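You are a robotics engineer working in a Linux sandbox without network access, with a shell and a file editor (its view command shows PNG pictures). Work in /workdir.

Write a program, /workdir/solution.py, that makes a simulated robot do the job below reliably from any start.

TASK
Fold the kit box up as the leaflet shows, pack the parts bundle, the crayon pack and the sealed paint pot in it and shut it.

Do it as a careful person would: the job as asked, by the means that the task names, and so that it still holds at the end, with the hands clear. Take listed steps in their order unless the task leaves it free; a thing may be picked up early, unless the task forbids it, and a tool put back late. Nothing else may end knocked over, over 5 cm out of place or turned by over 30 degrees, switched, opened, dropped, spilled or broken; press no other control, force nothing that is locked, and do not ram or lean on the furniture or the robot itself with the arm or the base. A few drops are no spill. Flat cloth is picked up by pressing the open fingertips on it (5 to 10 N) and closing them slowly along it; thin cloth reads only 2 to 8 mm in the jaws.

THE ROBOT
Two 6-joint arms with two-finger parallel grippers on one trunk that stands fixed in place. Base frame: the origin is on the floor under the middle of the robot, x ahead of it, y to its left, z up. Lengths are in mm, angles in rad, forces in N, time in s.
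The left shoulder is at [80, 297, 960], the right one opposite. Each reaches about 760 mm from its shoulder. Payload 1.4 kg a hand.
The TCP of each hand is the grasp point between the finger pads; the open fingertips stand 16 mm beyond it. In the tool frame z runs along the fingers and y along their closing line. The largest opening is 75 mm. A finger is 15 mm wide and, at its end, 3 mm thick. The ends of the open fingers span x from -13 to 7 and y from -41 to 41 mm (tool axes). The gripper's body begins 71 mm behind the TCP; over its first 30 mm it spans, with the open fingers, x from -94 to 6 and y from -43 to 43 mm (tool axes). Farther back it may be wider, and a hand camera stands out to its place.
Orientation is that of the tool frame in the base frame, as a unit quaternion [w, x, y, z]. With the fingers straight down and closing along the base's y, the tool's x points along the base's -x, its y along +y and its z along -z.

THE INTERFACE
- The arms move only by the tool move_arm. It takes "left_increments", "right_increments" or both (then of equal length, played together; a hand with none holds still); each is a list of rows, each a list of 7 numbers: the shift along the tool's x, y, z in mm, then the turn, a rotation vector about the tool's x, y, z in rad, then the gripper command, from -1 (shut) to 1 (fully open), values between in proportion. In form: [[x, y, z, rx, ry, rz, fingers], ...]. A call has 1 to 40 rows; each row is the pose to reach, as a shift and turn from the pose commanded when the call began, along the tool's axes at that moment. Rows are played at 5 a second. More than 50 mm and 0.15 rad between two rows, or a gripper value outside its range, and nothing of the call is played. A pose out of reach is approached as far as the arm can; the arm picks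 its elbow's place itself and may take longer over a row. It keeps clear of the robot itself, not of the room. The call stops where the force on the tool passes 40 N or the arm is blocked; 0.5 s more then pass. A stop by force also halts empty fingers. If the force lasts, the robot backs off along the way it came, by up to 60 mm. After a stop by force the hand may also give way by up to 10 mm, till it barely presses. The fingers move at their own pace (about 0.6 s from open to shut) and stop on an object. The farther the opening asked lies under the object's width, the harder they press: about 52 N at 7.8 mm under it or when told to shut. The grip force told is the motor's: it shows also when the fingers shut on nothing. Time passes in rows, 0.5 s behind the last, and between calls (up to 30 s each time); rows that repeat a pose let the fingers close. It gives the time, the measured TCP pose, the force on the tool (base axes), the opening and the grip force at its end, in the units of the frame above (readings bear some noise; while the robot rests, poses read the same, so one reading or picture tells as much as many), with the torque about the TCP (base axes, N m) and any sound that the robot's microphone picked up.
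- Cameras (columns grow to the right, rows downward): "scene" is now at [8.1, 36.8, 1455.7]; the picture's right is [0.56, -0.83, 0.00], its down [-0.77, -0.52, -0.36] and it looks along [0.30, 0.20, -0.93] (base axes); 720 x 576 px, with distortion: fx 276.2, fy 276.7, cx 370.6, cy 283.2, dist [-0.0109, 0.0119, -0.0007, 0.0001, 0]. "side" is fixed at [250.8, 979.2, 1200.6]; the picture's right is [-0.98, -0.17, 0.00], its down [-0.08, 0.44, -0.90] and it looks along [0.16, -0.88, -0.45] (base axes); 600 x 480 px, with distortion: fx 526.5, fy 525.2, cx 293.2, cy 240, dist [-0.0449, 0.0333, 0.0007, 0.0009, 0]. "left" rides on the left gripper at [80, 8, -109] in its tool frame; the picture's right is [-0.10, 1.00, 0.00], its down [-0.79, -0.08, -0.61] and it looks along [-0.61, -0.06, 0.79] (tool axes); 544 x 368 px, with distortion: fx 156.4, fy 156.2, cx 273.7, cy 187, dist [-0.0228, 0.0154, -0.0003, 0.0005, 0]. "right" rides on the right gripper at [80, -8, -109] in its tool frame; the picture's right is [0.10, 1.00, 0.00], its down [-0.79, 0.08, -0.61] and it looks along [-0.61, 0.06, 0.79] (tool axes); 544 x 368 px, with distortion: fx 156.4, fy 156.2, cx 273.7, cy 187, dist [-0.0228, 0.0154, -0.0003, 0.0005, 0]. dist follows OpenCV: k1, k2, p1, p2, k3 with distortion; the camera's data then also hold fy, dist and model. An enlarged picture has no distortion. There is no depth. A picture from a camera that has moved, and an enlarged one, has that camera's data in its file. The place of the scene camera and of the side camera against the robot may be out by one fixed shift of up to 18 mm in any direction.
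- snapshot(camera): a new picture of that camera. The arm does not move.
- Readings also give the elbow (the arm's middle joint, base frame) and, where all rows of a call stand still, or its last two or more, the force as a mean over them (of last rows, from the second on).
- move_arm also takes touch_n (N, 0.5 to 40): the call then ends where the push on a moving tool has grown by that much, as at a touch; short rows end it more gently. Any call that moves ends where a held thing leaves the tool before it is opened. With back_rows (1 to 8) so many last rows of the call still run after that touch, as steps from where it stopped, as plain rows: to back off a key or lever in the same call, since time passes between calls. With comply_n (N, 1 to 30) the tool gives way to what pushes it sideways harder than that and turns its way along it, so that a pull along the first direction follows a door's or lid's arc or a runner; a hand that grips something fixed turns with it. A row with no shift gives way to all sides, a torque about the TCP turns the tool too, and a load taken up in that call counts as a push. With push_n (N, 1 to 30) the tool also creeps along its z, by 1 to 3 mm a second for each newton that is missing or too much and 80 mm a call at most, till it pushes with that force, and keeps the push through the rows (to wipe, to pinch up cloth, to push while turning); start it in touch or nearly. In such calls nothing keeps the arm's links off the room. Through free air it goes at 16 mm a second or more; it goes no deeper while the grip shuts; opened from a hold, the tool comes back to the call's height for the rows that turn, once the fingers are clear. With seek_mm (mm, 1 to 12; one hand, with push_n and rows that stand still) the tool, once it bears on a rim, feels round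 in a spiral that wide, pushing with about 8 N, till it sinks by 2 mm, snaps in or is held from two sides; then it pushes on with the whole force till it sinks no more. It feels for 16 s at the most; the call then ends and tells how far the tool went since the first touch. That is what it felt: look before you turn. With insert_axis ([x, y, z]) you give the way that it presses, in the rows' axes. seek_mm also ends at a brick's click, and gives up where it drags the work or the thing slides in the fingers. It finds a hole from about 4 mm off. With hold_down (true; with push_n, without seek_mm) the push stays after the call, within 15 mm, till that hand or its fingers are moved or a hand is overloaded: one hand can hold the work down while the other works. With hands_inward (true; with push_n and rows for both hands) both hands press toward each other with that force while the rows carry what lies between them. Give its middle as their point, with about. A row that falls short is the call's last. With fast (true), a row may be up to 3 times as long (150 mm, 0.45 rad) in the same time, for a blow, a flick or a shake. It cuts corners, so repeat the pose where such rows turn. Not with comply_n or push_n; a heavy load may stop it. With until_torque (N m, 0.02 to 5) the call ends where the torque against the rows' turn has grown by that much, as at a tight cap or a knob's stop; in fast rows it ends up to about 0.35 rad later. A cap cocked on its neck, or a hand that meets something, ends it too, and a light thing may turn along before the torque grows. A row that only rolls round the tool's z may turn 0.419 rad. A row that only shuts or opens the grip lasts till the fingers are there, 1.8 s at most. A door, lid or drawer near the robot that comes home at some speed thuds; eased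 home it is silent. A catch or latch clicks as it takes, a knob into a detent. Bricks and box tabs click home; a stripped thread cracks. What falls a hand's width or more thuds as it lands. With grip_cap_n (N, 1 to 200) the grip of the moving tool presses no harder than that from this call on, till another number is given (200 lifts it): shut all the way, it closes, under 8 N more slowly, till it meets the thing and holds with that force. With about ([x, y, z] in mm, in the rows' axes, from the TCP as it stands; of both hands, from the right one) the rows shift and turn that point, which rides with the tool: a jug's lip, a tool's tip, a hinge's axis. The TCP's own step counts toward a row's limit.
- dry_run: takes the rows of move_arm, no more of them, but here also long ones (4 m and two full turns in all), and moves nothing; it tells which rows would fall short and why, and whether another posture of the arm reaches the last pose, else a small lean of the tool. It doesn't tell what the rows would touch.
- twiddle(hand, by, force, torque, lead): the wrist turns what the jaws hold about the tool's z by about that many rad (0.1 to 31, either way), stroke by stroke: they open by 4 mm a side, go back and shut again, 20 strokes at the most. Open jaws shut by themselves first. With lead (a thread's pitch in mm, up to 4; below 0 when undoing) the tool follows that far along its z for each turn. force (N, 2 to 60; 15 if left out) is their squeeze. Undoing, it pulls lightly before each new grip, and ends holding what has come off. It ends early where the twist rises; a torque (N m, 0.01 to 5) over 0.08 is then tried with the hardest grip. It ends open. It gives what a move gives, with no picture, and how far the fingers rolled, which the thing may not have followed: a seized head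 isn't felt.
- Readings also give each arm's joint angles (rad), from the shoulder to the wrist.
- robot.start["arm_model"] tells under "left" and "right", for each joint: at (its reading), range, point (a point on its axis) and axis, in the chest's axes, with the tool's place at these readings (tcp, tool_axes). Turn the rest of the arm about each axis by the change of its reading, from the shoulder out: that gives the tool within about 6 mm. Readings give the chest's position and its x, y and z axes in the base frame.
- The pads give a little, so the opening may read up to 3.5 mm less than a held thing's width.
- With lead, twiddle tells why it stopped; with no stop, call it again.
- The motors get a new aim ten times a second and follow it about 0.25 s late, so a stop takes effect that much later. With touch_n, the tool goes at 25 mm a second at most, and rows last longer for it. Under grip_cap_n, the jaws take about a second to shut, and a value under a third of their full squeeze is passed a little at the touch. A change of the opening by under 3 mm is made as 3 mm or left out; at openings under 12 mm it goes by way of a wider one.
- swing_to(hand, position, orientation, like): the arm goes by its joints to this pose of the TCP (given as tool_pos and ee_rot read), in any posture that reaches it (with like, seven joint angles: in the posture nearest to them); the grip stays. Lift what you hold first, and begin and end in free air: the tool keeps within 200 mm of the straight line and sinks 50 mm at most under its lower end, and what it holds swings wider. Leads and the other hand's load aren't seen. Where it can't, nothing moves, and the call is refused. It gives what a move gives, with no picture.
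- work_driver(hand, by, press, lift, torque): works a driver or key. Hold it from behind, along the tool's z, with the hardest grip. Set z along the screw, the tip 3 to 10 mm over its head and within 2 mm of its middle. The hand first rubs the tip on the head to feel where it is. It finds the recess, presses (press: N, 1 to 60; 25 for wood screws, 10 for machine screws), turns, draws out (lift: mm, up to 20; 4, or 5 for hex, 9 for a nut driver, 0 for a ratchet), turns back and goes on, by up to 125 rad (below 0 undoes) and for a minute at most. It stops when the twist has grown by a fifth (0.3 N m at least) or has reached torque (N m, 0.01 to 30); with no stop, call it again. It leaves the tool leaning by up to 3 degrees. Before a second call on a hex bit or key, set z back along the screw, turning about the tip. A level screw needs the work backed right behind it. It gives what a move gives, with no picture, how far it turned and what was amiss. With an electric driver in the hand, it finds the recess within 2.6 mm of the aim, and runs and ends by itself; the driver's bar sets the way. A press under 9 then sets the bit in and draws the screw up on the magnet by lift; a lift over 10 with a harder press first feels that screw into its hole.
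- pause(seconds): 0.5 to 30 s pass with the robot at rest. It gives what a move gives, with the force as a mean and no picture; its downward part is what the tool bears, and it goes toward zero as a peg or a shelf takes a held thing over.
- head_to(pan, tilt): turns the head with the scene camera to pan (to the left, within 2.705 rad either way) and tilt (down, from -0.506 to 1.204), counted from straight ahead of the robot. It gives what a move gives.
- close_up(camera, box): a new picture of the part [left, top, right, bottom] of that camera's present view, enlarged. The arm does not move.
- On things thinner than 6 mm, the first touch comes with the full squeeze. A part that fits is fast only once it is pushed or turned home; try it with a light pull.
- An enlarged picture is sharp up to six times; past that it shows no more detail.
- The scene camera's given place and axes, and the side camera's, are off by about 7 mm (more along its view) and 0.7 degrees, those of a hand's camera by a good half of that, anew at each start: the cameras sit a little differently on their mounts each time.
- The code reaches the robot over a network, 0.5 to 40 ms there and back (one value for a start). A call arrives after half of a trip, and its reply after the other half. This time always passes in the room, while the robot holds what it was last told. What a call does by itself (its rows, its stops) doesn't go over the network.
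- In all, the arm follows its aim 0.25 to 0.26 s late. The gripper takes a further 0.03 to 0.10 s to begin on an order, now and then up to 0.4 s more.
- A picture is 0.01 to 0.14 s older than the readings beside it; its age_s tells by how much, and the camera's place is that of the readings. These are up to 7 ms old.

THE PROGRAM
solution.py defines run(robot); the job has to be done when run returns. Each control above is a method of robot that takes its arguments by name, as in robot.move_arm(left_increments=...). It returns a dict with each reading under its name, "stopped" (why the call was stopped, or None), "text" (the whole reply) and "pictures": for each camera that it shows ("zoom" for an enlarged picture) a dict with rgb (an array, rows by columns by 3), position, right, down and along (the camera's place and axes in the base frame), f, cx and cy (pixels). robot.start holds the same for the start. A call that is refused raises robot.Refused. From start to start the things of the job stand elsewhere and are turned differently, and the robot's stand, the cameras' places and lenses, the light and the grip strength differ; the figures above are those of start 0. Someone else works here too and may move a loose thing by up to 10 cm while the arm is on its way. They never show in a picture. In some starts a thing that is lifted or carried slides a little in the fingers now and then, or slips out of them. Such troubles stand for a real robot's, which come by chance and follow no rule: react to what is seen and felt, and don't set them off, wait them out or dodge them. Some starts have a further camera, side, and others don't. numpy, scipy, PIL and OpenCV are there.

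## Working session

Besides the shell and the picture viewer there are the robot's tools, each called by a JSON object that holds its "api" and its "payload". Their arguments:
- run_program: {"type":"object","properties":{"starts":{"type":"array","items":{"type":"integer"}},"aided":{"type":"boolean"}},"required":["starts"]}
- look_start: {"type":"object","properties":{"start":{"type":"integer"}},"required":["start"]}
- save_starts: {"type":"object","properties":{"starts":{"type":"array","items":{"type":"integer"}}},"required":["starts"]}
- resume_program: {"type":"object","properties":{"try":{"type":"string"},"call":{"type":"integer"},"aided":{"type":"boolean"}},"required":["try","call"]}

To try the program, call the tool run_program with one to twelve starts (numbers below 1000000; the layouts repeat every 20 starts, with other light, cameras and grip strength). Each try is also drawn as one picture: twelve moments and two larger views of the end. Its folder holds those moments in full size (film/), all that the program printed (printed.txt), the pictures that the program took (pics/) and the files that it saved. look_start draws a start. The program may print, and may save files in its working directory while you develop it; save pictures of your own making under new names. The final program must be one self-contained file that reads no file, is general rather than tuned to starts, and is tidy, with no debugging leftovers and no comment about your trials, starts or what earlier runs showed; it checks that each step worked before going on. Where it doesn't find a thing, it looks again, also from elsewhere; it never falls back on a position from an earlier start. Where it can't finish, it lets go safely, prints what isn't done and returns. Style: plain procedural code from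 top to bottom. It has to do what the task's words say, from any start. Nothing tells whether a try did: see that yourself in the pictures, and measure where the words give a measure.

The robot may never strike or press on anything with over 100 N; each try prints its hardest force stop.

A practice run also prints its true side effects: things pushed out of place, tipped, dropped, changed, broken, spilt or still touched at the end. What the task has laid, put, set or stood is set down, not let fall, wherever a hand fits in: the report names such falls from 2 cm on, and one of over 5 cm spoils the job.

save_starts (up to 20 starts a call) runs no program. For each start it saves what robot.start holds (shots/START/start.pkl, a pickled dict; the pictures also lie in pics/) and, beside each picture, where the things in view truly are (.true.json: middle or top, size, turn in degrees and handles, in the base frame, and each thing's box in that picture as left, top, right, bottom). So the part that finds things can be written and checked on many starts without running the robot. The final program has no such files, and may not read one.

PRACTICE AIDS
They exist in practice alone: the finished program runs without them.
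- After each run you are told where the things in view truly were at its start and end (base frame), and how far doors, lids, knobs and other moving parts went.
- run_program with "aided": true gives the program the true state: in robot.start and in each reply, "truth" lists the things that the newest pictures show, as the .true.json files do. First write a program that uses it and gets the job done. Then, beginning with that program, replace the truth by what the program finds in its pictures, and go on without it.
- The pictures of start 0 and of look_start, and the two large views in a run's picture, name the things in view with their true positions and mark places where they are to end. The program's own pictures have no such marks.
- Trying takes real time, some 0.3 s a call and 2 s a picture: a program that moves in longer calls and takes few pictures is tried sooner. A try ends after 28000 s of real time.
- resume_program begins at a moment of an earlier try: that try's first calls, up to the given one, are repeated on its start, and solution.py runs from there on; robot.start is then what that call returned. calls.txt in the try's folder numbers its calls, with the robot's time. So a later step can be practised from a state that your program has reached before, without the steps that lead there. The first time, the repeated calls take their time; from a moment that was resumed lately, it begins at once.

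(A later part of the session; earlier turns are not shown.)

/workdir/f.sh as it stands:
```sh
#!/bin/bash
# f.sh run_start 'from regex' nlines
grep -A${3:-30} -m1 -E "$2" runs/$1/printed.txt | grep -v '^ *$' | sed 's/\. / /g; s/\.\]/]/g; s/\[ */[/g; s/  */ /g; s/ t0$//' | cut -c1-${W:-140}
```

{"api": "run_program", "payload": {"starts": [122,123,124,125,126,127,128,129,130,132,134,135], "aided": true}}

```text
start 122: the program ran to its end; ended at 986 s after 502 calls; force stops 0; side effects: none; picture: runs/175_start122/film.png
truly, at the start (base frame, mm): kit box middle [422.0, 123.0, 741.0], turned 72.0 degrees; parts bundle middle [719.0, -111.0, 755.0], turned -63.0 degrees; kit box inside top [420.0, 123.0, 743.0], turned 72.0 degrees; crayon pack middle [648.0, -147.0, 755.0], turned -63.0 degrees; sealed paint pot middle [577.0, -183.0, 759.0], turned -63.0 degrees; kit box back wall middle [326.0, 155.0, 741.0], turned to -0.0 degrees (shut 90.0, open 0.0); kit box right back ear middle [363.0, 261.0, 741.0], turned to 0.0 degrees (shut 90.0, open 0.0); kit box lid middle [236.0, 185.0, 741.0], turned to 0.0 degrees (shut 90.0, open 0.0); kit box right side middle [457.0, 230.0, 741.0], turned to 0.0 degrees (shut 90.0, open 0.0); kit box left back ear middle [292.0, 48.0, 741.0], turned to 0.0 degrees (shut 90.0, open 0.0); kit box left side middle [386.0, 16.0, 741.0], turned to 0.0 degrees (shut 90.0, open 0.0); kit box right lid wing middle [266.0, 283.0, 741.0], turned to 0.0 degrees (shut 90.0, open 0.0); kit box left lid wing middle [201.0, 87.0, 741.0], turned to 0.0 degrees (shut 90.0, open 0.0); kit box front wall middle [517.0, 91.0, 741.0], turned to -0.0 degrees (shut 90.0, open 0.0); kit box wall top middle [538.0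, 84.0, 741.0], turned to 0.0 degrees (shut 90.0, open 0.0); kit box right front ear middle [553.0, 198.0, 741.0], turned to 0.0 degrees (shut 90.0, open 0.0)
truly, at the end (base frame, mm): kit box middle [390.0, 134.0, 741.0], turned 21.0 degrees; parts bundle middle [405.0, 171.0, 751.0], turned 25.0 degrees; kit box inside top [390.0, 135.0, 743.0], turned 21.0 degrees; crayon pack middle [429.0, 112.0, 751.0], turned 22.0 degrees; sealed paint pot middle [350.0, 115.0, 755.0], turned -54.0 degrees
truly, parts that move: kit box back wall turns from 90 (shut) to 0 (open) degrees: -0 at the start, -1.8 to 91.9 on the way, 86.4 at the end; kit box right back ear turns from 90 (shut) to 0 (open) degrees: 0 at the start, -32.6 to 161.8 on the way, 90.8 at the end; kit box lid turns from 90 (shut) to 0 (open) degrees: 0 at the start, -1.6 to 96 on the way, 96 at the end; kit box right side turns from 90 (shut) to 0 (open) degrees: 0 at the start, 0 to 149.4 on the way, 90.1 at the end; kit box left back ear turns from 90 (shut) to 0 (open) degrees: 0 at the start, -27.1 to 164.3 on the way, 90.7 at the end; kit box left side turns from 90 (shut) to 0 (open) degrees: 0 at the start, 0 to 147.2 on the way, 89.6 at the end; kit box right lid wing turns from 90 (shut) to 0 (open) degrees: 0 at the start, 0 to 157.5 on the way, 92.4 at the end; kit box left lid wing turns from 90 (shut) to 0 (open) degrees: 0 at the start, -0.1 to 161.7 on the way, 92.9 at the end
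 RS=90 LFE=89 RFE=90 FW=89 WT=86 IW=93 LBE=91 RBE=91 BW=86 LID=96 LW=93 RW=92 FL=83 box 390,134 21

start 123: the program ran to its end; ended at 945 s after 490 calls; force stops 0; side effects: none; picture: runs/175_start123/film.png
truly, at the start (base frame, mm): kit box middle [323.0, 158.0, 741.0], turned 63.0 degrees; parts bundle middle [497.0, -6.0, 755.0], turned 34.0 degrees; kit box inside top [322.0, 159.0, 743.0], turned 63.0 degrees; crayon pack middle [542.0, -72.0, 755.0], turned 34.0 degrees; sealed paint pot middle [587.0, -138.0, 759.0], turned 34.0 degrees; kit box left side middle [272.0, 58.0, 741.0], turned to 0.0 degrees (shut 90.0, open 0.0); kit box front wall middle [413.0, 112.0, 741.0], turned to -0.0 degrees (shut 90.0, open 0.0); kit box back wall middle [234.0, 204.0, 741.0], turned to -0.0 degrees (shut 90.0, open 0.0); kit box left front ear middle [362.0, 12.0, 741.0], turned to 0.0 degrees (shut 90.0, open 0.0); kit box left back ear middle [184.0, 104.0, 741.0], turned to 0.0 degrees (shut 90.0, open 0.0); kit box wall top middle [432.0, 102.0, 741.0], turned to 0.0 degrees (shut 90.0, open 0.0); kit box inner wall middle [451.0, 92.0, 741.0], turned to 0.0 degrees (shut 90.0, open 0.0); kit box right side middle [375.0, 258.0, 741.0], turned to 0.0 degrees (shut 90.0, open 0.0); kit box right front ear middle [465.0, 211.0, 741.0], turned to 0.0 degrees (shut 90.0, open 0.0); kit box right back ear middle [287.0, 303.0, 741.0], turned to 0.0 degrees (shut 90.0, open 0.0); kit box lid middle [150.0, 248.0, 741.0], turned to -0.0 degrees (shut 90.0, open 0.0)
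truly, at the end (base frame, mm): kit box middle [387.0, 126.0, 741.0], turned 23.0 degrees; parts bundle middle [400.0, 163.0, 751.0], turned 23.0 degrees; kit box inside top [387.0, 128.0, 743.0], turned 23.0 degrees; crayon pack middle [427.0, 106.0, 751.0], turned 23.0 degrees; sealed paint pot middle [348.0, 106.0, 755.0], turned 43.0 degrees
truly, parts that move: kit box left side turns from 90 (shut) to 0 (open) degrees: 0 at the start, 0 to 145.2 on the way, 89.7 at the end; kit box front wall turns from 90 (shut) to 0 (open) degrees: -0 at the start, -0 to 91.6 on the way, 89.2 at the end; kit box back wall turns from 90 (shut) to 0 (open) degrees: -0 at the start, -1.9 to 91 on the way, 87 at the end; kit box left front ear turns from 90 (shut) to 0 (open) degrees: 0 at the start, -21 to 138.8 on the way, 89.4 at the end; kit box left back ear turns from 90 (shut) to 0 (open) degrees: 0 at the start, -21.4 to 166.1 on the way, 94.5 at the end; kit box wall top turns from 90 (shut) to 0 (open) degrees: 0 at the start, 0 to 98 on the way, 87.1 at the end; kit box inner wall turns from 90 (shut) to 0 (open) degrees: 0 at the start, 0 to 109.4 on the way, 91.8 at the end; kit box right side turns from 90 (shut) to 0 (open) degrees: 0 at the start, 0 to 150.5 on the way, 89.6 at the end
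 RS=90 LFE=89 RFE=89 FW=89 WT=87 IW=92 LBE=94 RBE=94 BW=87 LID=95 LW=93 RW=93 FL=84 box 387,126 23

start 124: the program ran to its end; ended at 539 s after 242 calls; force stops 0; side effects: none; picture: runs/175_start124/film.png
truly, at the start (base frame, mm): kit box middle [431.0, 137.0, 741.0], turned 54.0 degrees; parts bundle middle [594.0, -34.0, 755.0], turned 146.0 degrees; kit box inside top [430.0, 138.0, 743.0], turned 54.0 degrees; crayon pack middle [639.0, 33.0, 755.0], turned 146.0 degrees; sealed paint pot middle [684.0, 99.0, 759.0], turned 146.0 degrees; kit box left back ear middle [285.0, 105.0, 741.0], turned to 0.0 degrees (shut 90.0, open 0.0); kit box back wall middle [350.0, 196.0, 741.0], turned to -0.0 degrees (shut 90.0, open 0.0); kit box left lid wing middle [211.0, 171.0, 741.0], turned to 0.0 degrees (shut 90.0, open 0.0); kit box lid middle [274.0, 253.0, 741.0], turned to 0.0 degrees (shut 90.0, open 0.0); kit box left side middle [365.0, 46.0, 741.0], turned to 0.0 degrees (shut 90.0, open 0.0); kit box lid flap middle [201.0, 306.0, 741.0], turned to 0.0 degrees (shut 90.0, open 0.0); kit box right back ear middle [418.0, 286.0, 741.0], turned to 0.0 degrees (shut 90.0, open 0.0); kit box right lid wing middle [333.0, 337.0, 741.0], turned to 0.0 degrees (shut 90.0, open 0.0); kit box right side middle [498.0, 228.0, 741.0], turned to 0.0 degrees (shut 90.0, open 0.0); kit box left front ear middle [446.0, -13.0, 741.0], turned to 0.0 degrees (shut 90.0, open 0.0); kit box front wall middle [512.0, 78.0, 741.0], turned to -0.0 degrees (shut 90.0, open 0.0)
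truly, at the end (base frame, mm): kit box middle [433.0, 138.0, 741.0], turned 54.0 degrees; parts bundle middle [594.0, -34.0, 755.0], turned 146.0 degrees; kit box inside top [431.0, 139.0, 743.0], turned 54.0 degrees; crayon pack middle [639.0, 32.0, 755.0], turned 146.0 degrees; sealed paint pot middle [684.0, 99.0, 759.0], turned 146.0 degrees; kit box lid flap middle [202.0, 307.0, 742.0], turned to -0.0 degrees (shut 90.0, open 0.0); kit box right lid wing middle [334.0, 338.0, 742.0], turned to 0.0 degrees (shut 90.0, open 0.0); kit box lid middle [275.0, 253.0, 742.0], turned to -0.1 degrees (shut 90.0, open 0.0)
truly, parts that move: kit box left back ear turns from 90 (shut) to 0 (open) degrees: 0 at the start, 0 to 0 on the way, 0 at the end; kit box back wall turns from 90 (shut) to 0 (open) degrees: -0 at the start, -0 to 0.2 on the way, 0.1 at the end; kit box left lid wing turns from 90 (shut) to 0 (open) degrees: 0 at the start, 0 to 0 on the way, 0 at the end; kit box lid turns from 90 (shut) to 0 (open) degrees: 0 at the start, -0.2 to 0 on the way, -0.1 at the end; kit box left side turns from 90 (shut) to 0 (open) degrees: 0 at the start, 0 to 0 on the way, -0 at the end; kit box lid flap turns from 90 (shut) to 0 (open) degrees: 0 at the start, 0 to 0 on the way, -0 at the end; kit box right back ear turns from 90 (shut) to 0 (open) degrees: 0 at the start, 0 to 0.7 on the way, 0.6 at the end; kit box right lid wing turns from 90 (shut) to 0 (open) degrees: 0 at the start, 0 to 0 on the way, 0 at the end
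 folding the box, packing the goods, shutting the box (the right side did not come off the table).

start 125: the program ran to its end; ended at 758 s after 382 calls; force stops 0; side effects: none; picture: runs/175_start125/film.png
truly, at the start (base frame, mm): kit box middle [300.0, 151.0, 741.0], turned 25.0 degrees; parts bundle middle [443.0, -64.0, 755.0], turned 108.0 degrees; kit box inside top [299.0, 152.0, 743.0], turned 25.0 degrees; crayon pack middle [519.0, -39.0, 755.0], turned 108.0 degrees; sealed paint pot middle [595.0, -15.0, 759.0], turned 108.0 degrees; kit box left front ear middle [241.0, 12.0, 741.0], turned to 0.0 degrees (shut 90.0, open 0.0); kit box back wall middle [257.0, 242.0, 741.0], turned to -0.0 degrees (shut 90.0, open 0.0); kit box right back ear middle [359.0, 288.0, 741.0], turned to 0.0 degrees (shut 90.0, open 0.0); kit box inner wall middle [361.0, 21.0, 741.0], turned to 0.0 degrees (shut 90.0, open 0.0); kit box right side middle [402.0, 199.0, 741.0], turned to 0.0 degrees (shut 90.0, open 0.0); kit box wall top middle [352.0, 40.0, 741.0], turned to 0.0 degrees (shut 90.0, open 0.0); kit box front wall middle [342.0, 60.0, 741.0], turned to -0.0 degrees (shut 90.0, open 0.0); box leaflet middle [465.0, 420.0, 873.0], turned -41.0 degrees; kit box lid middle [217.0, 328.0, 741.0], turned to 0.0 degrees (shut 90.0, open 0.0); kit box right lid wing middle [310.0, 374.0, 741.0], turned to 0.0 degrees (shut 90.0, open 0.0); kit box left back ear middle [156.0, 193.0, 741.0], turned to 0.0 degrees (shut 90.0, open 0.0)
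truly, at the end (base frame, mm): kit box middle [403.0, 119.0, 741.0], turned 23.0 degrees; parts bundle middle [443.0, -64.0, 755.0], turned 108.0 degrees; kit box inside top [403.0, 120.0, 743.0], turned 23.0 degrees; crayon pack middle [519.0, -39.0, 755.0], turned 108.0 degrees; sealed paint pot middle [595.0, -15.0, 759.0], turned 108.0 degrees; kit box lid flap middle [321.0, 316.0, 883.0], turned to 61.2 degrees (shut 90.0, open 0.0); kit box left lid wing middle [260.0, 231.0, 824.0], turned to 92.8 degrees (shut 90.0, open 0.0); kit box lid middle [339.0, 273.0, 813.0], turned to 24.9 degrees (shut 90.0, open 0.0); box leaflet middle [474.0, 436.0, 873.0], turned -42.0 degrees; kit box right lid wing middle [424.0, 299.0, 824.0], turned to 93.2 degrees (shut 90.0, open 0.0)
truly, parts that move: kit box left front ear turns from 90 (shut) to 0 (open) degrees: 0 at the start, -21.7 to 143.3 on the way, 89.5 at the end; kit box back wall turns from 90 (shut) to 0 (open) degrees: -0 at the start, -1.9 to 90.9 on the way, 23.1 at the end; kit box right back ear turns from 90 (shut) to 0 (open) degrees: 0 at the start, -45.6 to 164.8 on the way, 95.2 at the end; kit box inner wall turns from 90 (shut) to 0 (open) degrees: 0 at the start, 0 to 111.3 on the way, 95.4 at the end; kit box right side turns from 90 (shut) to 0 (open) degrees: 0 at the start, 0 to 152.7 on the way, 89 at the end; kit box wall top turns from 90 (shut) to 0 (open) degrees: 0 at the start, 0 to 98.6 on the way, 83.4 at the end; kit box front wall turns from 90 (shut) to 0 (open) degrees: -0 at the start, -0.3 to 91.5 on the way, 89.2 at the end; kit box lid turns from 90 (shut) to 0 (open) degrees: 0 at the start, -0.5 to 53 on the way, 24.9 at the end
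ot done: packing the goods, shutting the box (row 16 steps farther than a row can; nothing moved).

start 126: the program ran to its end; ended at 888 s after 432 calls; force stops 0; side effects: none; picture: runs/175_start126/film.png
truly, at the start (base frame, mm): kit box middle [407.0, 193.0, 741.0], turned 52.0 degrees; parts bundle middle [517.0, -70.0, 755.0], turned 140.0 degrees; kit box inside top [405.0, 194.0, 743.0], turned 52.0 degrees; crayon pack middle [569.0, -9.0, 755.0], turned 140.0 degrees; sealed paint pot middle [620.0, 52.0, 759.0], turned 140.0 degrees; kit box back wall middle [327.0, 254.0, 741.0], turned to -0.0 degrees (shut 90.0, open 0.0); kit box lid middle [252.0, 312.0, 741.0], turned to 0.0 degrees (shut 90.0, open 0.0); kit box right back ear middle [396.0, 342.0, 741.0], turned to 0.0 degrees (shut 90.0, open 0.0); kit box right lid wing middle [313.0, 395.0, 741.0], turned to 0.0 degrees (shut 90.0, open 0.0); kit box left back ear middle [259.0, 164.0, 741.0], turned to 0.0 degrees (shut 90.0, open 0.0); kit box left lid wing middle [187.0, 231.0, 741.0], turned to 0.0 degrees (shut 90.0, open 0.0); kit box right side middle [475.0, 282.0, 741.0], turned to 0.0 degrees (shut 90.0, open 0.0); kit box left side middle [338.0, 103.0, 741.0], turned to 0.0 degrees (shut 90.0, open 0.0); kit box lid flap middle [180.0, 367.0, 741.0], turned to 0.0 degrees (shut 90.0, open 0.0); kit box front wall middle [486.0, 131.0, 741.0], turned to -0.0 degrees (shut 90.0, open 0.0); kit box left front ear middle [418.0, 42.0, 741.0], turned to 0.0 degrees (shut 90.0, open 0.0)
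truly, at the end (base frame, mm): kit box middle [399.0, 115.0, 741.0], turned 17.0 degrees; parts bundle middle [419.0, 157.0, 751.0], turned -162.0 degrees; kit box inside top [399.0, 117.0, 743.0], turned 17.0 degrees; crayon pack middle [438.0, 92.0, 751.0], turned -163.0 degrees; sealed paint pot middle [354.0, 101.0, 755.0], turned -178.0 degrees
truly, parts that move: kit box back wall turns from 90 (shut) to 0 (open) degrees: -0 at the start, -2 to 91.7 on the way, 86.4 at the end; kit box lid turns from 90 (shut) to 0 (open) degrees: 0 at the start, -0.5 to 96.1 on the way, 96.1 at the end; kit box right back ear turns from 90 (shut) to 0 (open) degrees: 0 at the start, -39.6 to 164.6 on the way, 90.7 at the end; kit box right lid wing turns from 90 (shut) to 0 (open) degrees: 0 at the start, -0.2 to 158.1 on the way, 92.9 at the end; kit box left back ear turns from 90 (shut) to 0 (open) degrees: 0 at the start, -21.2 to 162.8 on the way, 90.4 at the end; kit box left lid wing turns from 90 (shut) to 0 (open) degrees: 0 at the start, 0 to 160.1 on the way, 92.1 at the end; kit box right side turns from 90 (shut) to 0 (open) degrees: 0 at the start, 0 to 151 on the way, 90.5 at the end; kit box left side turns from 90 (shut) to 0 (open) degrees: 0 at the start, 0 to 145.1 on the way, 89.8 at the end
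 RS=90 LFE=90 RFE=90 FW=89 WT=88 IW=91 LBE=90 RBE=91 BW=86 LID=96 LW=92 RW=93 FL=83 box 399,115 17

start 127: the program ran to its end; ended at 951 s after 482 calls; force stops 0; side effects: none; picture: runs/175_start127/film.png
truly, at the start (base frame, mm): kit box middle [380.0, 55.0, 741.0], turned 29.0 degrees; parts bundle middle [650.0, -102.0, 755.0], turned -53.0 degrees; kit box inside top [380.0, 57.0, 743.0], turned 29.0 degrees; crayon pack middle [586.0, -151.0, 755.0], turned -53.0 degrees; sealed paint pot middle [523.0, -199.0, 759.0], turned -53.0 degrees; kit box back wall middle [332.0, 143.0, 741.0], turned to -0.0 degrees (shut 90.0, open 0.0); kit box left back ear middle [234.0, 88.0, 741.0], turned to 0.0 degrees (shut 90.0, open 0.0); kit box lid middle [287.0, 226.0, 741.0], turned to 0.0 degrees (shut 90.0, open 0.0); kit box left side middle [282.0, 1.0, 741.0], turned to 0.0 degrees (shut 90.0, open 0.0); kit box left lid wing middle [195.0, 179.0, 741.0], turned to 0.0 degrees (shut 90.0, open 0.0); kit box right back ear middle [431.0, 196.0, 741.0], turned to 0.0 degrees (shut 90.0, open 0.0); kit box right side middle [479.0, 109.0, 741.0], turned to 0.0 degrees (shut 90.0, open 0.0); kit box right lid wing middle [376.0, 278.0, 741.0], turned to 0.0 degrees (shut 90.0, open 0.0); kit box front wall middle [429.0, -33.0, 741.0], turned to -0.0 degrees (shut 90.0, open 0.0); kit box lid flap middle [243.0, 306.0, 741.0], turned to 0.0 degrees (shut 90.0, open 0.0); kit box left front ear middle [331.0, -87.0, 741.0], turned to 0.0 degrees (shut 90.0, open 0.0)
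truly, at the end (base frame, mm): kit box middle [457.0, 82.0, 741.0], turned 42.0 degrees; parts bundle middle [459.0, 124.0, 751.0], turned 45.0 degrees; kit box inside top [456.0, 83.0, 743.0], turned 42.0 degrees; crayon pack middle [499.0, 73.0, 751.0], turned 43.0 degrees; sealed paint pot middle [426.0, 51.0, 755.0], turned -23.0 degrees; t-shirt leaflet middle [362.0, 899.0, 873.0], turned -45.0 degrees
truly, parts that move: kit box back wall turns from 90 (shut) to 0 (open) degrees: -0 at the start, -2.2 to 91.6 on the way, 86.6 at the end; kit box left back ear turns from 90 (shut) to 0 (open) degrees: 0 at the start, -27 to 161.4 on the way, 89.7 at the end; kit box lid turns from 90 (shut) to 0 (open) degrees: 0 at the start, -0.5 to 95.9 on the way, 95.9 at the end; kit box left side turns from 90 (shut) to 0 (open) degrees: 0 at the start, 0 to 147.3 on the way, 89.5 at the end; kit box left lid wing turns from 90 (shut) to 0 (open) degrees: 0 at the start, -0.4 to 157.9 on the way, 92.3 at the end; kit box right back ear turns from 90 (shut) to 0 (open) degrees: 0 at the start, -40.6 to 161.5 on the way, 89.7 at the end; kit box right side turns from 90 (shut) to 0 (open) degrees: 0 at the start, 0 to 151.4 on the way, 89.5 at the end; kit box right lid wing turns from 90 (shut) to 0 (open) degrees: 0 at the start, 0 to 161.2 on the way, 93.2 at the end
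0 RS=90 LFE=89 RFE=89 FW=89 WT=89 IW=90 LBE=90 RBE=90 BW=87 LID=96 LW=92 RW=93 FL=83 box 457,82 42

start 128: the program ran to its end; ended at 883 s after 459 calls; force stops 0; side effects: none; picture: runs/175_start128/film.png
truly, at the start (base frame, mm): kit box middle [393.0, 165.0, 741.0], turned 44.0 degrees; parts bundle middle [636.0, -227.0, 755.0], turned -166.0 degrees; kit box inside top [392.0, 167.0, 743.0], turned 44.0 degrees; crayon pack middle [617.0, -149.0, 755.0], turned -166.0 degrees; sealed paint pot middle [598.0, -71.0, 759.0], turned -166.0 degrees; kit box left front ear middle [382.0, 15.0, 741.0], turned to 0.0 degrees (shut 90.0, open 0.0); kit box left side middle [312.0, 88.0, 741.0], turned to 0.0 degrees (shut 90.0, open 0.0); kit box left back ear middle [243.0, 160.0, 741.0], turned to 0.0 degrees (shut 90.0, open 0.0); kit box back wall middle [324.0, 238.0, 741.0], turned to -0.0 degrees (shut 90.0, open 0.0); kit box left lid wing middle [182.0, 237.0, 741.0], turned to 0.0 degrees (shut 90.0, open 0.0); kit box front wall middle [462.0, 93.0, 741.0], turned to -0.0 degrees (shut 90.0, open 0.0); kit box inner wall middle [492.0, 62.0, 741.0], turned to 0.0 degrees (shut 90.0, open 0.0); kit box wall top middle [477.0, 77.0, 741.0], turned to 0.0 degrees (shut 90.0, open 0.0); kit box lid middle [258.0, 307.0, 741.0], turned to 0.0 degrees (shut 90.0, open 0.0); kit box right side middle [474.0, 243.0, 741.0], turned to 0.0 degrees (shut 90.0, open 0.0); kit box right back ear middle [405.0, 315.0, 741.0], turned to 0.0 degrees (shut 90.0, open 0.0)
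truly, at the end (base frame, mm): kit box middle [462.0, 107.0, 741.0], turned 49.0 degrees; parts bundle middle [458.0, 153.0, 751.0], turned -128.0 degrees; kit box inside top [461.0, 108.0, 743.0], turned 49.0 degrees; crayon pack middle [507.0, 112.0, 751.0], turned -131.0 degrees; sealed paint pot middle [437.0, 75.0, 755.0], turned -139.0 degrees
truly, parts that move: kit box left front ear turns from 90 (shut) to 0 (open) degrees: 0 at the start, -23.5 to 154.8 on the way, 89.5 at the end; kit box left side turns from 90 (shut) to 0 (open) degrees: 0 at the start, 0 to 146.2 on the way, 90.3 at the end; kit box left back ear turns from 90 (shut) to 0 (open) degrees: 0 at the start, -23.9 to 165.7 on the way, 89.2 at the end; kit box back wall turns from 90 (shut) to 0 (open) degrees: -0 at the start, -1.7 to 91.2 on the way, 86.2 at the end; kit box left lid wing turns from 90 (shut) to 0 (open) degrees: 0 at the start, 0 to 159.6 on the way, 93.3 at the end; kit box front wall turns from 90 (shut) to 0 (open) degrees: -0 at the start, -0 to 91.7 on the way, 89.2 at the end; kit box inner wall turns from 90 (shut) to 0 (open) degrees: 0 at the start, 0 to 111.5 on the way, 90.5 at the end; kit box wall top turns from 90 (shut) to 0 (open) degrees: 0 at the start, 0 to 98.9 on the way, 88.4 at the end
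 RS=90 LFE=90 RFE=89 FW=89 WT=88 IW=90 LBE=89 RBE=89 BW=86 LID=96 LW=93 RW=93 FL=83 box 462,107 49

start 129: the program ran to its end; ended at 1003 s after 502 calls; force stops 1, the hardest at 40 N; side effects: none; picture: runs/175_start129/film.png
truly, at the start (base frame, mm): kit box middle [341.0, 171.0, 741.0], turned 47.0 degrees; parts bundle middle [614.0, 2.0, 755.0], turned -5.0 degrees; kit box inside top [340.0, 172.0, 743.0], turned 47.0 degrees; crayon pack middle [607.0, -78.0, 755.0], turned -5.0 degrees; sealed paint pot middle [600.0, -157.0, 759.0], turned -5.0 degrees; kit box right side middle [418.0, 253.0, 741.0], turned to 0.0 degrees (shut 90.0, open 0.0); kit box front wall middle [415.0, 102.0, 741.0], turned to -0.0 degrees (shut 90.0, open 0.0); kit box back wall middle [268.0, 239.0, 741.0], turned to -0.0 degrees (shut 90.0, open 0.0); kit box wall top middle [431.0, 87.0, 741.0], turned to 0.0 degrees (shut 90.0, open 0.0); kit box left side middle [265.0, 88.0, 741.0], turned to 0.0 degrees (shut 90.0, open 0.0); kit box right front ear middle [492.0, 184.0, 741.0], turned to 0.0 degrees (shut 90.0, open 0.0); kit box right back ear middle [345.0, 321.0, 741.0], turned to 0.0 degrees (shut 90.0, open 0.0); kit box inner wall middle [446.0, 73.0, 741.0], turned to 0.0 degrees (shut 90.0, open 0.0); kit box left front ear middle [339.0, 20.0, 741.0], turned to 0.0 degrees (shut 90.0, open 0.0); kit box left back ear middle [192.0, 156.0, 741.0], turned to 0.0 degrees (shut 90.0, open 0.0); kit box lid middle [199.0, 304.0, 741.0], turned to 0.0 degrees (shut 90.0, open 0.0)
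truly, at the end (base frame, mm): kit box middle [432.0, 113.0, 741.0], turned 37.0 degrees; parts bundle middle [434.0, 155.0, 751.0], turned 38.0 degrees; kit box inside top [431.0, 114.0, 743.0], turned 37.0 degrees; crayon pack middle [472.0, 102.0, 751.0], turned 37.0 degrees; sealed paint pot middle [400.0, 87.0, 755.0], turned 17.0 degrees
truly, parts that move: kit box right side turns from 90 (shut) to 0 (open) degrees: 0 at the start, 0 to 151.6 on the way, 89.6 at the end; kit box front wall turns from 90 (shut) to 0 (open) degrees: -0 at the start, -0 to 91.2 on the way, 89.2 at the end; kit box back wall turns from 90 (shut) to 0 (open) degrees: -0 at the start, -2 to 91.8 on the way, 89.1 at the end; kit box wall top turns from 90 (shut) to 0 (open) degrees: 0 at the start, 0 to 98.3 on the way, 85.4 at the end; kit box left side turns from 90 (shut) to 0 (open) degrees: 0 at the start, 0 to 147.2 on the way, 89.2 at the end; kit box right front ear turns from 90 (shut) to 0 (open) degrees: 0 at the start, -42 to 146.2 on the way, 89.4 at the end; kit box right back ear turns from 90 (shut) to 0 (open) degrees: 0 at the start, -42.6 to 161.9 on the way, 90.4 at the end; kit box inner wall turns from 90 (shut) to 0 (open) degrees: 0 at the start, 0 to 116.5 on the way, 93.5 at the end
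 RS=90 LFE=89 RFE=89 FW=89 WT=85 IW=94 LBE=89 RBE=90 BW=89 LID=93 LW=93 RW=91 FL=87 box 432,113 37

start 130: the program ran to its end; ended at 1024 s after 519 calls; force stops 0; side effects: none; picture: runs/175_start130/film.png
truly, at the start (base frame, mm): kit box middle [404.0, 273.0, 741.0], turned 20.0 degrees; parts bundle middle [659.0, 115.0, 755.0], turned -43.0 degrees; kit box inside top [403.0, 275.0, 743.0], turned 20.0 degrees; crayon pack middle [604.0, 57.0, 755.0], turned -43.0 degrees; sealed paint pot middle [549.0, -1.0, 759.0], turned -43.0 degrees; kit box left side middle [298.0, 235.0, 741.0], turned to 0.0 degrees (shut 90.0, open 0.0); kit box left back ear middle [265.0, 329.0, 741.0], turned to 0.0 degrees (shut 90.0, open 0.0); kit box left front ear middle [332.0, 140.0, 741.0], turned to 0.0 degrees (shut 90.0, open 0.0); kit box back wall middle [370.0, 368.0, 741.0], turned to -0.0 degrees (shut 90.0, open 0.0); kit box front wall middle [437.0, 179.0, 741.0], turned to -0.0 degrees (shut 90.0, open 0.0); kit box wall top middle [445.0, 158.0, 741.0], turned to 0.0 degrees (shut 90.0, open 0.0); kit box inner wall middle [452.0, 138.0, 741.0], turned to 0.0 degrees (shut 90.0, open 0.0); kit box left lid wing middle [240.0, 425.0, 741.0], turned to 0.0 degrees (shut 90.0, open 0.0); kit box lid middle [338.0, 457.0, 741.0], turned to 0.0 degrees (shut 90.0, open 0.0); kit box right side middle [510.0, 311.0, 741.0], turned to 0.0 degrees (shut 90.0, open 0.0); kit box right back ear middle [476.0, 404.0, 741.0], turned to 0.0 degrees (shut 90.0, open 0.0)
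truly, at the end (base frame, mm): kit box middle [431.0, 131.0, 741.0], turned 34.0 degrees; parts bundle middle [433.0, 163.0, 751.0], turned 34.0 degrees; kit box inside top [430.0, 133.0, 743.0], turned 34.0 degrees; crayon pack middle [472.0, 115.0, 751.0], turned 32.0 degrees; sealed paint pot middle [399.0, 105.0, 755.0], turned -39.0 degrees
truly, parts that move: kit box left side turns from 90 (shut) to 0 (open) degrees: 0 at the start, 0 to 144.1 on the way, 89.6 at the end; kit box left back ear turns from 90 (shut) to 0 (open) degrees: 0 at the start, -18.4 to 165.6 on the way, 89.2 at the end; kit box left front ear turns from 90 (shut) to 0 (open) degrees: 0 at the start, -18 to 141.1 on the way, 89.4 at the end; kit box back wall turns from 90 (shut) to 0 (open) degrees: -0 at the start, -0.6 to 91.7 on the way, 86.2 at the end; kit box front wall turns from 90 (shut) to 0 (open) degrees: -0 at the start, -0 to 91.1 on the way, 89.2 at the end; kit box wall top turns from 90 (shut) to 0 (open) degrees: 0 at the start, 0 to 98.7 on the way, 87.2 at the end; kit box inner wall turns from 90 (shut) to 0 (open) degrees: 0 at the start, 0 to 110.4 on the way, 91.7 at the end; kit box left lid wing turns from 90 (shut) to 0 (open) degrees: 0 at the start, -1 to 158.8 on the way, 92.4 at the end
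 RS=90 LFE=89 RFE=89 FW=89 WT=87 IW=92 LBE=89 RBE=89 BW=86 LID=96 LW=92 RW=92 FL=83 box 431,131 34

start 132: the program ran to its end; ended at 957 s after 472 calls; force stops 0; side effects: none; picture: runs/175_start132/film.png
truly, at the start (base frame, mm): kit box middle [363.0, 231.0, 741.0], turned 13.0 degrees; parts bundle middle [544.0, -62.0, 755.0], turned 130.0 degrees; kit box inside top [363.0, 233.0, 743.0], turned 13.0 degrees; crayon pack middle [605.0, -11.0, 755.0], turned 130.0 degrees; sealed paint pot middle [666.0, 41.0, 759.0], turned 130.0 degrees; kit box back wall middle [342.0, 329.0, 741.0], turned to -0.0 degrees (shut 90.0, open 0.0); kit box left side middle [253.0, 207.0, 741.0], turned to 0.0 degrees (shut 90.0, open 0.0); kit box left back ear middle [232.0, 304.0, 741.0], turned to 0.0 degrees (shut 90.0, open 0.0); kit box front wall middle [385.0, 133.0, 741.0], turned to -0.0 degrees (shut 90.0, open 0.0); kit box right side middle [473.0, 255.0, 741.0], turned to 0.0 degrees (shut 90.0, open 0.0); kit box wall top middle [390.0, 112.0, 741.0], turned to 0.0 degrees (shut 90.0, open 0.0); kit box right back ear middle [451.0, 352.0, 741.0], turned to 0.0 degrees (shut 90.0, open 0.0); kit box left front ear middle [276.0, 108.0, 741.0], turned to 0.0 degrees (shut 90.0, open 0.0); kit box lid middle [321.0, 422.0, 741.0], turned to 0.0 degrees (shut 90.0, open 0.0); kit box inner wall middle [394.0, 91.0, 741.0], turned to 0.0 degrees (shut 90.0, open 0.0); kit box left lid wing middle [219.0, 402.0, 741.0], turned to 0.0 degrees (shut 90.0, open 0.0)
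truly, at the end (base frame, mm): kit box middle [458.0, 111.0, 741.0], turned 40.0 degrees; parts bundle middle [454.0, 144.0, 751.0], turned -142.0 degrees; kit box inside top [457.0, 112.0, 743.0], turned 40.0 degrees; crayon pack middle [498.0, 101.0, 751.0], turned -140.0 degrees; sealed paint pot middle [417.0, 70.0, 755.0], turned -168.0 degrees
truly, parts that move: kit box back wall turns from 90 (shut) to 0 (open) degrees: -0 at the start, -1.8 to 91.8 on the way, 86.2 at the end; kit box left side turns from 90 (shut) to 0 (open) degrees: 0 at the start, 0 to 147 on the way, 89.9 at the end; kit box left back ear turns from 90 (shut) to 0 (open) degrees: 0 at the start, -26.3 to 164 on the way, 89.2 at the end; kit box front wall turns from 90 (shut) to 0 (open) degrees: -0 at the start, -0 to 91.6 on the way, 89.2 at the end; kit box right side turns from 90 (shut) to 0 (open) degrees: 0 at the start, 0 to 152.9 on the way, 89.6 at the end; kit box wall top turns from 90 (shut) to 0 (open) degrees: 0 at the start, 0 to 98.5 on the way, 88.1 at the end; kit box right back ear turns from 90 (shut) to 0 (open) degrees: 0 at the start, -47.1 to 162.3 on the way, 89.2 at the end; kit box left front ear turns from 90 (shut) to 0 (open) degrees: 0 at the start, -25.8 to 141.6 on the way, 89.4 at the end
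 RS=90 LFE=89 RFE=89 FW=89 WT=88 IW=91 LBE=89 RBE=89 BW=86 LID=96 LW=92 RW=92 FL=83 box 458,111 40

start 134: the program ran to its end; ended at 1035 s after 515 calls; force stops 0; side effects: none; picture: runs/175_start134/film.png
truly, at the start (base frame, mm): kit box middle [377.0, 249.0, 741.0], turned 68.0 degrees; parts bundle middle [528.0, -32.0, 755.0], turned 107.0 degrees; kit box inside top [375.0, 250.0, 743.0], turned 68.0 degrees; crayon pack middle [605.0, -8.0, 755.0], turned 107.0 degrees; sealed paint pot middle [681.0, 15.0, 759.0], turned 107.0 degrees; kit box back wall middle [284.0, 286.0, 741.0], turned to -0.0 degrees (shut 90.0, open 0.0); kit box left side middle [335.0, 145.0, 741.0], turned to 0.0 degrees (shut 90.0, open 0.0); kit box left back ear middle [243.0, 182.0, 741.0], turned to 0.0 degrees (shut 90.0, open 0.0); kit box front wall middle [470.0, 212.0, 741.0], turned to -0.0 degrees (shut 90.0, open 0.0); kit box right side middle [419.0, 354.0, 741.0], turned to 0.0 degrees (shut 90.0, open 0.0); kit box right back ear middle [326.0, 390.0, 741.0], turned to 0.0 degrees (shut 90.0, open 0.0); kit box lid middle [195.0, 322.0, 741.0], turned to 0.0 degrees (shut 90.0, open 0.0); kit box left front ear middle [429.0, 108.0, 741.0], turned to 0.0 degrees (shut 90.0, open 0.0); kit box wall top middle [490.0, 204.0, 741.0], turned to 0.0 degrees (shut 90.0, open 0.0); kit box left lid wing middle [155.0, 226.0, 741.0], turned to 0.0 degrees (shut 90.0, open 0.0); kit box inner wall middle [510.0, 196.0, 741.0], turned to 0.0 degrees (shut 90.0, open 0.0)
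truly, at the end (base frame, mm): kit box middle [442.0, 127.0, 741.0], turned 36.0 degrees; parts bundle middle [444.0, 170.0, 751.0], turned 36.0 degrees; kit box inside top [441.0, 128.0, 743.0], turned 36.0 degrees; crayon pack middle [478.0, 113.0, 751.0], turned -145.0 degrees; sealed paint pot middle [413.0, 104.0, 755.0], turned 116.0 degrees
truly, parts that move: kit box back wall turns from 90 (shut) to 0 (open) degrees: -0 at the start, -2.1 to 92 on the way, 86.2 at the end; kit box left side turns from 90 (shut) to 0 (open) degrees: 0 at the start, 0 to 145.8 on the way, 89.7 at the end; kit box left back ear turns from 90 (shut) to 0 (open) degrees: 0 at the start, -22.8 to 165 on the way, 89.2 at the end; kit box front wall turns from 90 (shut) to 0 (open) degrees: -0 at the start, -0.1 to 91.4 on the way, 89.2 at the end; kit box right side turns from 90 (shut) to 0 (open) degrees: 0 at the start, 0 to 150.8 on the way, 90.7 at the end; kit box right back ear turns from 90 (shut) to 0 (open) degrees: 0 at the start, -38.6 to 164.6 on the way, 89.2 at the end; kit box lid turns from 90 (shut) to 0 (open) degrees: 0 at the start, -0.6 to 96.2 on the way, 96.2 at the end; kit box left front ear turns from 90 (shut) to 0 (open) degrees: 0 at the start, -22.4 to 143 on the way, 89.4 at the end
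 RS=91 LFE=89 RFE=90 FW=89 WT=87 IW=92 LBE=89 RBE=89 BW=86 LID=96 LW=92 RW=92 FL=83 box 442,127 36

start 135: the program ran to its end; ended at 1170 s after 602 calls; force stops 1, the hardest at 40 N; side effects: none; picture: runs/175_start135/film.png
truly, at the start (base frame, mm): kit box middle [390.0, 110.0, 741.0], turned 18.0 degrees; parts bundle middle [620.0, 1.0, 755.0], turned 50.0 degrees; kit box inside top [390.0, 112.0, 743.0], turned 18.0 degrees; crayon pack middle [681.0, -51.0, 755.0], turned 50.0 degrees; sealed paint pot middle [742.0, -103.0, 759.0], turned 50.0 degrees; kit box left front ear middle [316.0, -21.0, 741.0], turned to 0.0 degrees (shut 90.0, open 0.0); kit box inner wall middle [436.0, -26.0, 741.0], turned to 0.0 degrees (shut 90.0, open 0.0); kit box left side middle [284.0, 74.0, 741.0], turned to 0.0 degrees (shut 90.0, open 0.0); kit box wall top middle [429.0, -6.0, 741.0], turned to 0.0 degrees (shut 90.0, open 0.0); kit box left back ear middle [252.0, 169.0, 741.0], turned to 0.0 degrees (shut 90.0, open 0.0); kit box front wall middle [422.0, 15.0, 741.0], turned to -0.0 degrees (shut 90.0, open 0.0); kit box back wall middle [359.0, 205.0, 741.0], turned to -0.0 degrees (shut 90.0, open 0.0); kit box left lid wing middle [230.0, 265.0, 741.0], turned to 0.0 degrees (shut 90.0, open 0.0); kit box lid middle [329.0, 295.0, 741.0], turned to 0.0 degrees (shut 90.0, open 0.0); kit box right side middle [497.0, 146.0, 741.0], turned to 0.0 degrees (shut 90.0, open 0.0); kit box right back ear middle [466.0, 240.0, 741.0], turned to 0.0 degrees (shut 90.0, open 0.0)
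truly, at the end (base frame, mm): kit box middle [386.0, 124.0, 741.0], turned 21.0 degrees; parts bundle middle [403.0, 162.0, 751.0], turned 23.0 degrees; kit box inside top [386.0, 126.0, 743.0], turned 21.0 degrees; crayon pack middle [424.0, 101.0, 751.0], turned 21.0 degrees; sealed paint pot middle [356.0, 113.0, 755.0], turned 54.0 degrees
truly, parts that move: kit box left front ear turns from 90 (shut) to 0 (open) degrees: 0 at the start, -27 to 141.4 on the way, 89.5 at the end; kit box inner wall turns from 90 (shut) to 0 (open) degrees: 0 at the start, 0 to 109.8 on the way, 92.7 at the end; kit box left side turns from 90 (shut) to 0 (open) degrees: 0 at the start, 0 to 147.3 on the way, 90.6 at the end; kit box wall top turns from 90 (shut) to 0 (open) degrees: 0 at the start, 0 to 98.5 on the way, 86.2 at the end; kit box left back ear turns from 90 (shut) to 0 (open) degrees: 0 at the start, -27.5 to 163.6 on the way, 91.8 at the end; kit box front wall turns from 90 (shut) to 0 (open) degrees: -0 at the start, -0 to 91.7 on the way, 89.2 at the end; kit box back wall turns from 90 (shut) to 0 (open) degrees: -0 at the start, -2.1 to 91.4 on the way, 86 at the end; kit box left lid wing turns from 90 (shut) to 0 (open) degrees: 0 at the start, -0.4 to 159.1 on the way, 93.4 at the end
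 RS=90 LFE=90 RFE=89 FW=89 WT=86 IW=93 LBE=92 RBE=91 BW=86 LID=93 LW=93 RW=93 FL=86 box 386,124 21
```

```bash
cd /workdir; for d in runs/175*; do echo "== ${d:14} $(stat -c %y $d/printed.txt | cut -c12-16) $(grep -c 'FAIL fold_side' $d/printed.txt) side fails"; grep -E 'FAIL|Not done|Error|END|KEEP shutting|force on the tool|blocked|could not' $d/printed.txt | grep -v 'FAIL fold_side.*come off' | sed 's/\. / /g; s/  */ /g; s/^KEEP //; s/LS=.*RBE=[0-9]* //' | cut -c1-110 | uniq -c | sed 's/^ *//'; done
```

```text
== 122 17:22 0 side fails
1 shutting call 500 t 976.8 BW=86 LID=96 LW=93 RW=92 FL=83 box 390,134 21
== 123 17:22 1 side fails
1 shutting call 488 t 935.8 BW=87 LID=95 LW=93 RW=93 FL=84 box 387,126 23
== 124 17:07 8 side fails
1 Not done: folding the box, packing the goods, shutting the box (the right side did not come off the table).
== 125 17:17 0 side fails
1 FAIL fold_flap () the box is not to be seen
2 FAIL pack () row 16 steps farther than a row can; nothing moved
1 Not done: packing the goods, shutting the box (row 16 steps farther than a row can; nothing moved).
== 126 17:19 0 side fails
1 shutting call 430 t 878.4 BW=86 LID=96 LW=92 RW=93 FL=83 box 399,115 17
== 127 17:21 1 side fails
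1 FAIL fold_side left the left side did not come up
1 shutting call 480 t 940.7 BW=87 LID=96 LW=92 RW=93 FL=83 box 457,82 42
== 128 17:20 0 side fails
1 shutting call 457 t 872.9 BW=86 LID=96 LW=93 RW=93 FL=83 box 462,107 49
== 129 17:22 1 side fails
1 FAIL fold_side left the left side did not come up
1  ! stopped in row 4 (left hand): the force on the tool passed its limit at 40 []
1 FAIL shut () stopped in row 4 (left hand): the force on the tool passed its limit at 40 N (the readings
1 shutting call 500 t 993.0 BW=89 LID=93 LW=93 RW=91 FL=87 box 432,113 37
== 130 17:23 2 side fails
1  ! stopped in row 5 (left hand): the arm was blocked (hand on something outsid []
1 FAIL fold_side right stopped in row 5 (left hand): the arm was blocked (hand on something outside); the comman
1 FAIL fold_side left the left side did not come up
1 shutting call 517 t 1013.9 BW=86 LID=96 LW=92 RW=92 FL=83 box 431,131 34
== 132 17:21 0 side fails
1 FAIL the paint pot is not to be seen
1 shutting call 470 t 946.8 BW=86 LID=96 LW=92 RW=92 FL=83 box 458,111 40
== 134 17:23 1 side fails
1 shutting call 513 t 1025.6 BW=86 LID=96 LW=92 RW=92 FL=83 box 442,127 36
== 135 17:27 3 side fails
1  ! stopped in row 4 (left hand): the force on the tool passed its limit at 40 []
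1 FAIL fold_side left stopped in row 4 (left hand): the force on the tool passed its limit at 40 N (the readings
1 shutting call 600 t 1160.2 BW=86 LID=93 LW=93 RW=93 FL=86 box 386,124 21
```

```bash
cd /workdir; sed 's/\. / /g; s/\.\]/]/g; s/\[ */[/g; s/  */ /g' runs/175_start124/printed.txt | grep -v '^ *$' | grep -v ' cal \|KEEP fail\|again' | cut -c1-120 | head -48
```

```text
 look45 l [26, 25, 20] [4 4] 0.1 err [-1 6] RS=-1/0
pin l [89.8 -2.5 1.9] lean [3 0] F [-2 3 23] w46.2 box 431,137,741 54 t0
squeezed l [90.7 -1.8 1.9] lean [3 1] F [2 -3 20] w40.2 
crease 24 l [87.4 -1.2 -0.4] lean [-23 1] F [2 -3 20] w29.1 
crease 36 l [87.7 1.3 -2.5] lean [-35 0] F [1 -2 24] w28.5 
up l [91 -0.8 20.8] lean [-37 -0] F [1 1 -3] w30.0 
FAIL fold_side right the right side did not come off the table
 look66 l [27, 24, 5] [4 5] 0.2 err [-1 7] RS=0/0
pin l [90.7 1.1 1.6] lean [3 -0] F [-1 2 23] w45.9 
squeezed l [89.3 -0.2 2.1] lean [3 1] F [2 -2 21] w39.6 
crease 24 l [87.9 2.3 -0.7] lean [-23 0] F [1 -3 21] w29.1 box 432,137,741 54 t0
crease 36 l [87.7 3.1 -2.2] lean [-35 -0] F [1 -0 25] w28.5 
up l [88.9 0.7 23.8] lean [-37 -0] F [1 4 -2] w30.0 
FAIL fold_side right the right side did not come off the table
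 look86 l [27, 24, 11] [4 4] 0.1 err [-1 7] RS=1/1
pin l [84.9 2.1 0.4] lean [3 -1] F [-2 3 30] w48.9 
squeezed l [84.6 2.9 -0 ] lean [3 -0] F [2 -3 29] w43.8 
crease 8 l [84.9 3.7 -0.6] lean [-7 -0] F [-1 2 29] w30.6 
crease 14 l [83 4.2 -1.8] lean [-13 -0] F [2 -1 28] w30.0 
up l [87.3 -0.7 21.6] lean [-15 0] F [1 1 -3] w30.9 
pin l [89.4 1.4 1.6] lean [3 -0] F [1 -4 22] w45.9 
squeezed l [87.8 0.4 1.9] lean [3 0] F [-0 1 21] w42.0 
crease 24 l [87 2 -0.1] lean [-22 -0] F [1 -3 22] w28.5 
crease 36 l [85.8 3.7 -2.6] lean [-35 -0] F [2 -2 25] w27.9 
up l [90.5 -1.6 23.4] lean [-37 0] F [0 0 -3] w29.4 
FAIL fold_side right the right side did not come off the table
 look117 l [27, 24, 9] [5 5] 0.2 err [-0 7] RS=1/0
pin l [90.2 -0.8 1.5] lean [3 0] F [-1 2 22] w46.5 
squeezed l [89.2 -1.7 2 ] lean [3 1] F [1 1 22] w40.2 box 432,138,741 54 t0
crease 24 l [87.3 -0.4 0 ] lean [-22 1] F [2 -6 19] w29.7 
crease 36 l [87.1 0.1 -1.9] lean [-35 0] F [2 1 25] w28.8 
up l [90.3 -1.6 23.4] lean [-37 0] F [2 -3 -2] w30.3 
FAIL fold_side right the right side did not come off the table
 look138 l [27, 24, 18] [2 4] -0.1 err [-3 6] RS=1/1
pin l [87.9 0.3 -0 ] lean [3 0] F [1 -2 31] w49.5 
squeezed l [85.7 -0.7 -0.2] lean [3 0] F [2 -2 29] w45.0 
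crease 8 l [85 -0.2 -0.5] lean [-7 0] F [1 -3 29] w30.6 
crease 14 l [83.7 0.1 -1.4] lean [-13 1] F [1 -3 27] w30.3 
up l [86.1 -0.9 24.8] lean [-15 0] F [-2 8 -0] w30.9 
pin l [89.5 0.4 2.4] lean [3 0] F [1 -1 23] w45.9 
squeezed l [89.3 0.2 1.9] lean [3 1] F [1 2 21] w42.0 
crease 24 l [88.1 0.9 0.4] lean [-22 0] F [2 -4 19] w29.1 
crease 36 l [86.8 3.7 -2.6] lean [-35 -0] F [3 -2 23] w28.5 
up l [89.6 -1.3 22.8] lean [-37 0] F [1 -2 -2] w29.7 
FAIL fold_side right the right side did not come off the table
 look169 l [27, 24, 3] [3 5] -0.0 err [-2 6] RS=0/0
pin l [86.2 1.4 0.6] lean [3 -1] F [-2 4 31] w48.9 
squeezed l [85 1.9 0.1] lean [3 -0] F [2 -3 28] w44.7 
```

```bash
cd /workdir && W=140 ./f.sh 175_start125 'KEEP wings' 45 | grep -v 'KEEP fail\|KEEP good'; tail -22 runs/175_start125/calls.txt | cut -c1-110
```

```text
KEEP wings call 296 t 614.8 LS=90 RS=89 LFE=90 RFE=90 FW=90 WT=87 IW=94 LBE=94 RBE=95 BW=48 LID=26 LW=93 RW=93 FL=-6 box 441,145 52
 place [443 153 51] 0.10 -> [420 150 32] [32 57 28 84]
off r [-25.8 -74.3 65.8] lean [-41 -0] F [10 -2 -2] w33.9 box 441,145,741 52
 look303 r [-22] [27 4] 1.5 err [34 7] 
FAIL fold_flap () the box is not to be seen
 again [0 3.5 0.7] 107 1.0513219777985272
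 place [440 155 53] 0.06 -> [420 150 32] [32 56 28 84]
 look315 r [-17] [3 1] 0.0 err [10 7] 
pinch r [-5.1 -78.9 27.7] lean [-40 0] F [-6 2 1] w8.8 IW=95 BW=46 box 446,142,741 52
carried r [-4.6 -79 28.8] lean [-40 0] F [-6 -2 4] w8.4 WT=85 box 427,139,741 31
 look324 l [77] [10 -4] 0.2 err [10 9] LID=27/26 BW=44/46 LW=89/93 RW=89/93
pinch l [20.2 163.1 185.6] lean [-15 18] F [0 1 3] w2.1 FL=-2
most (15, 20) l [18.4 241.6 92.7] lean [-15 -53] F [-1 3 2] w2.1 LID=24 FL=115
off l [9 172.8 194.4] lean [-15 -28] F [-3 7 -3] w30.1 FL=61 box 428,140,741 31
 look336 l [108, 95] [-1 -1] -0.2 err [8 8] FL=63/61 LID=25/25 BW=24/24 LW=91/93 RW=90/93
KEEP flap call 336 t 682.4 LS=90 RS=89 LFE=90 RFE=90 FW=90 WT=85 IW=96 LBE=93 RBE=95 BW=24 LID=25 LW=93 RW=93 FL=61 box 428,140 31
KEEP folding call 336 t 682.4 LS=90 RS=89 LFE=90 RFE=90 FW=90 WT=85 IW=96 LBE=93 RBE=95 BW=24 LID=25 LW=93 RW=93 FL=61 box 428,140 31
 place [430 151 32] 0.05 -> [400 130 24] [29 50 38 87]
off r [-41.7 -72.2 64.4] lean [-41 -0] F [9 1 -2] w33.6 BW=24
 look343 r [-11] [-2 -0] -0.3 err [6 7] 
pinch r [-3.3 -78.2 27.4] lean [-34 -0] F [-6 -1 1] w8.4 box 431,139,742 31
carried r [-2.6 -79.2 27.5] lean [-35 0] F [-1 -1 2] w8.4 box 403,119,742 23
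off r [-30.6 -77 64.9] lean [-34 -0] F [7 2 -3] w33.6 box 403,119,741 23
 scene box [0.3 -3.2 1.5] 109 -0.23006025816467113
 good355 parts bundle [-33 -187 84] 0.77 true [-35 -184 15] 85
 good355 crayon pack [47 -195 87] 0.87 true [45 -191 15] 85
 good355 paint pot [126 -201 0] 0.87 true [124 -198 19] 85
 plan parts bundle [-32.9 -186.6 84 ] [30 31] ('right', np.float64(264.0), 28)
 good359 parts bundle [-34 -186 84] 0.82 true [-35 -184 15] 85
FAIL pack () row 16 steps farther than a row can; nothing moved
 again [0.1 -3.5 1.8] 106 -0.24532182255972476
 place [401 127 24] 0.30 -> [401 127 24] [30 47 35 86]
 scene box [-0.1 -0.1 1.9] 105 0.005026411294869531
 good371 parts bundle [-32 -184 84] 0.77 true [-35 -184 15] 85
 good371 crayon pack [48 -191 87] 0.87 true [45 -191 15] 85
 good371 paint pot [127 -197 0] 0.87 true [124 -198 19] 85
 plan parts bundle [-32.3 -183.8 84 ] [30 31] ('right', np.float64(264.0), 28)
 good375 parts bundle [-33 -184 84] 0.81 true [-35 -184 15] 85
FAIL pack () row 16 steps farther than a row can; nothing moved
Not done: packing the goods, shutting the box (row 16 steps farther than a row can; nothing moved).
359 723.9 s snapshot
360 725.1 s swing_to
361 725.8 s swing_to
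362 726.8 s move_arm
363 727.7 s move_arm
364 728.4 s swing_to
365 734.3 s move_arm
366 735.4 s head_to
367 735.4 s snapshot
368 737.1 s head_to
369 737.1 s snapshot
370 737.6 s close_up
371 741.5 s swing_to
372 747.1 s move_arm
373 748.0 s move_arm
374 748.0 s snapshot
375 749.3 s swing_to
376 750.0 s swing_to
377 750.9 s move_arm
378 751.8 s move_arm
379 752.5 s swing_to
380 758.3 s move_arm
```

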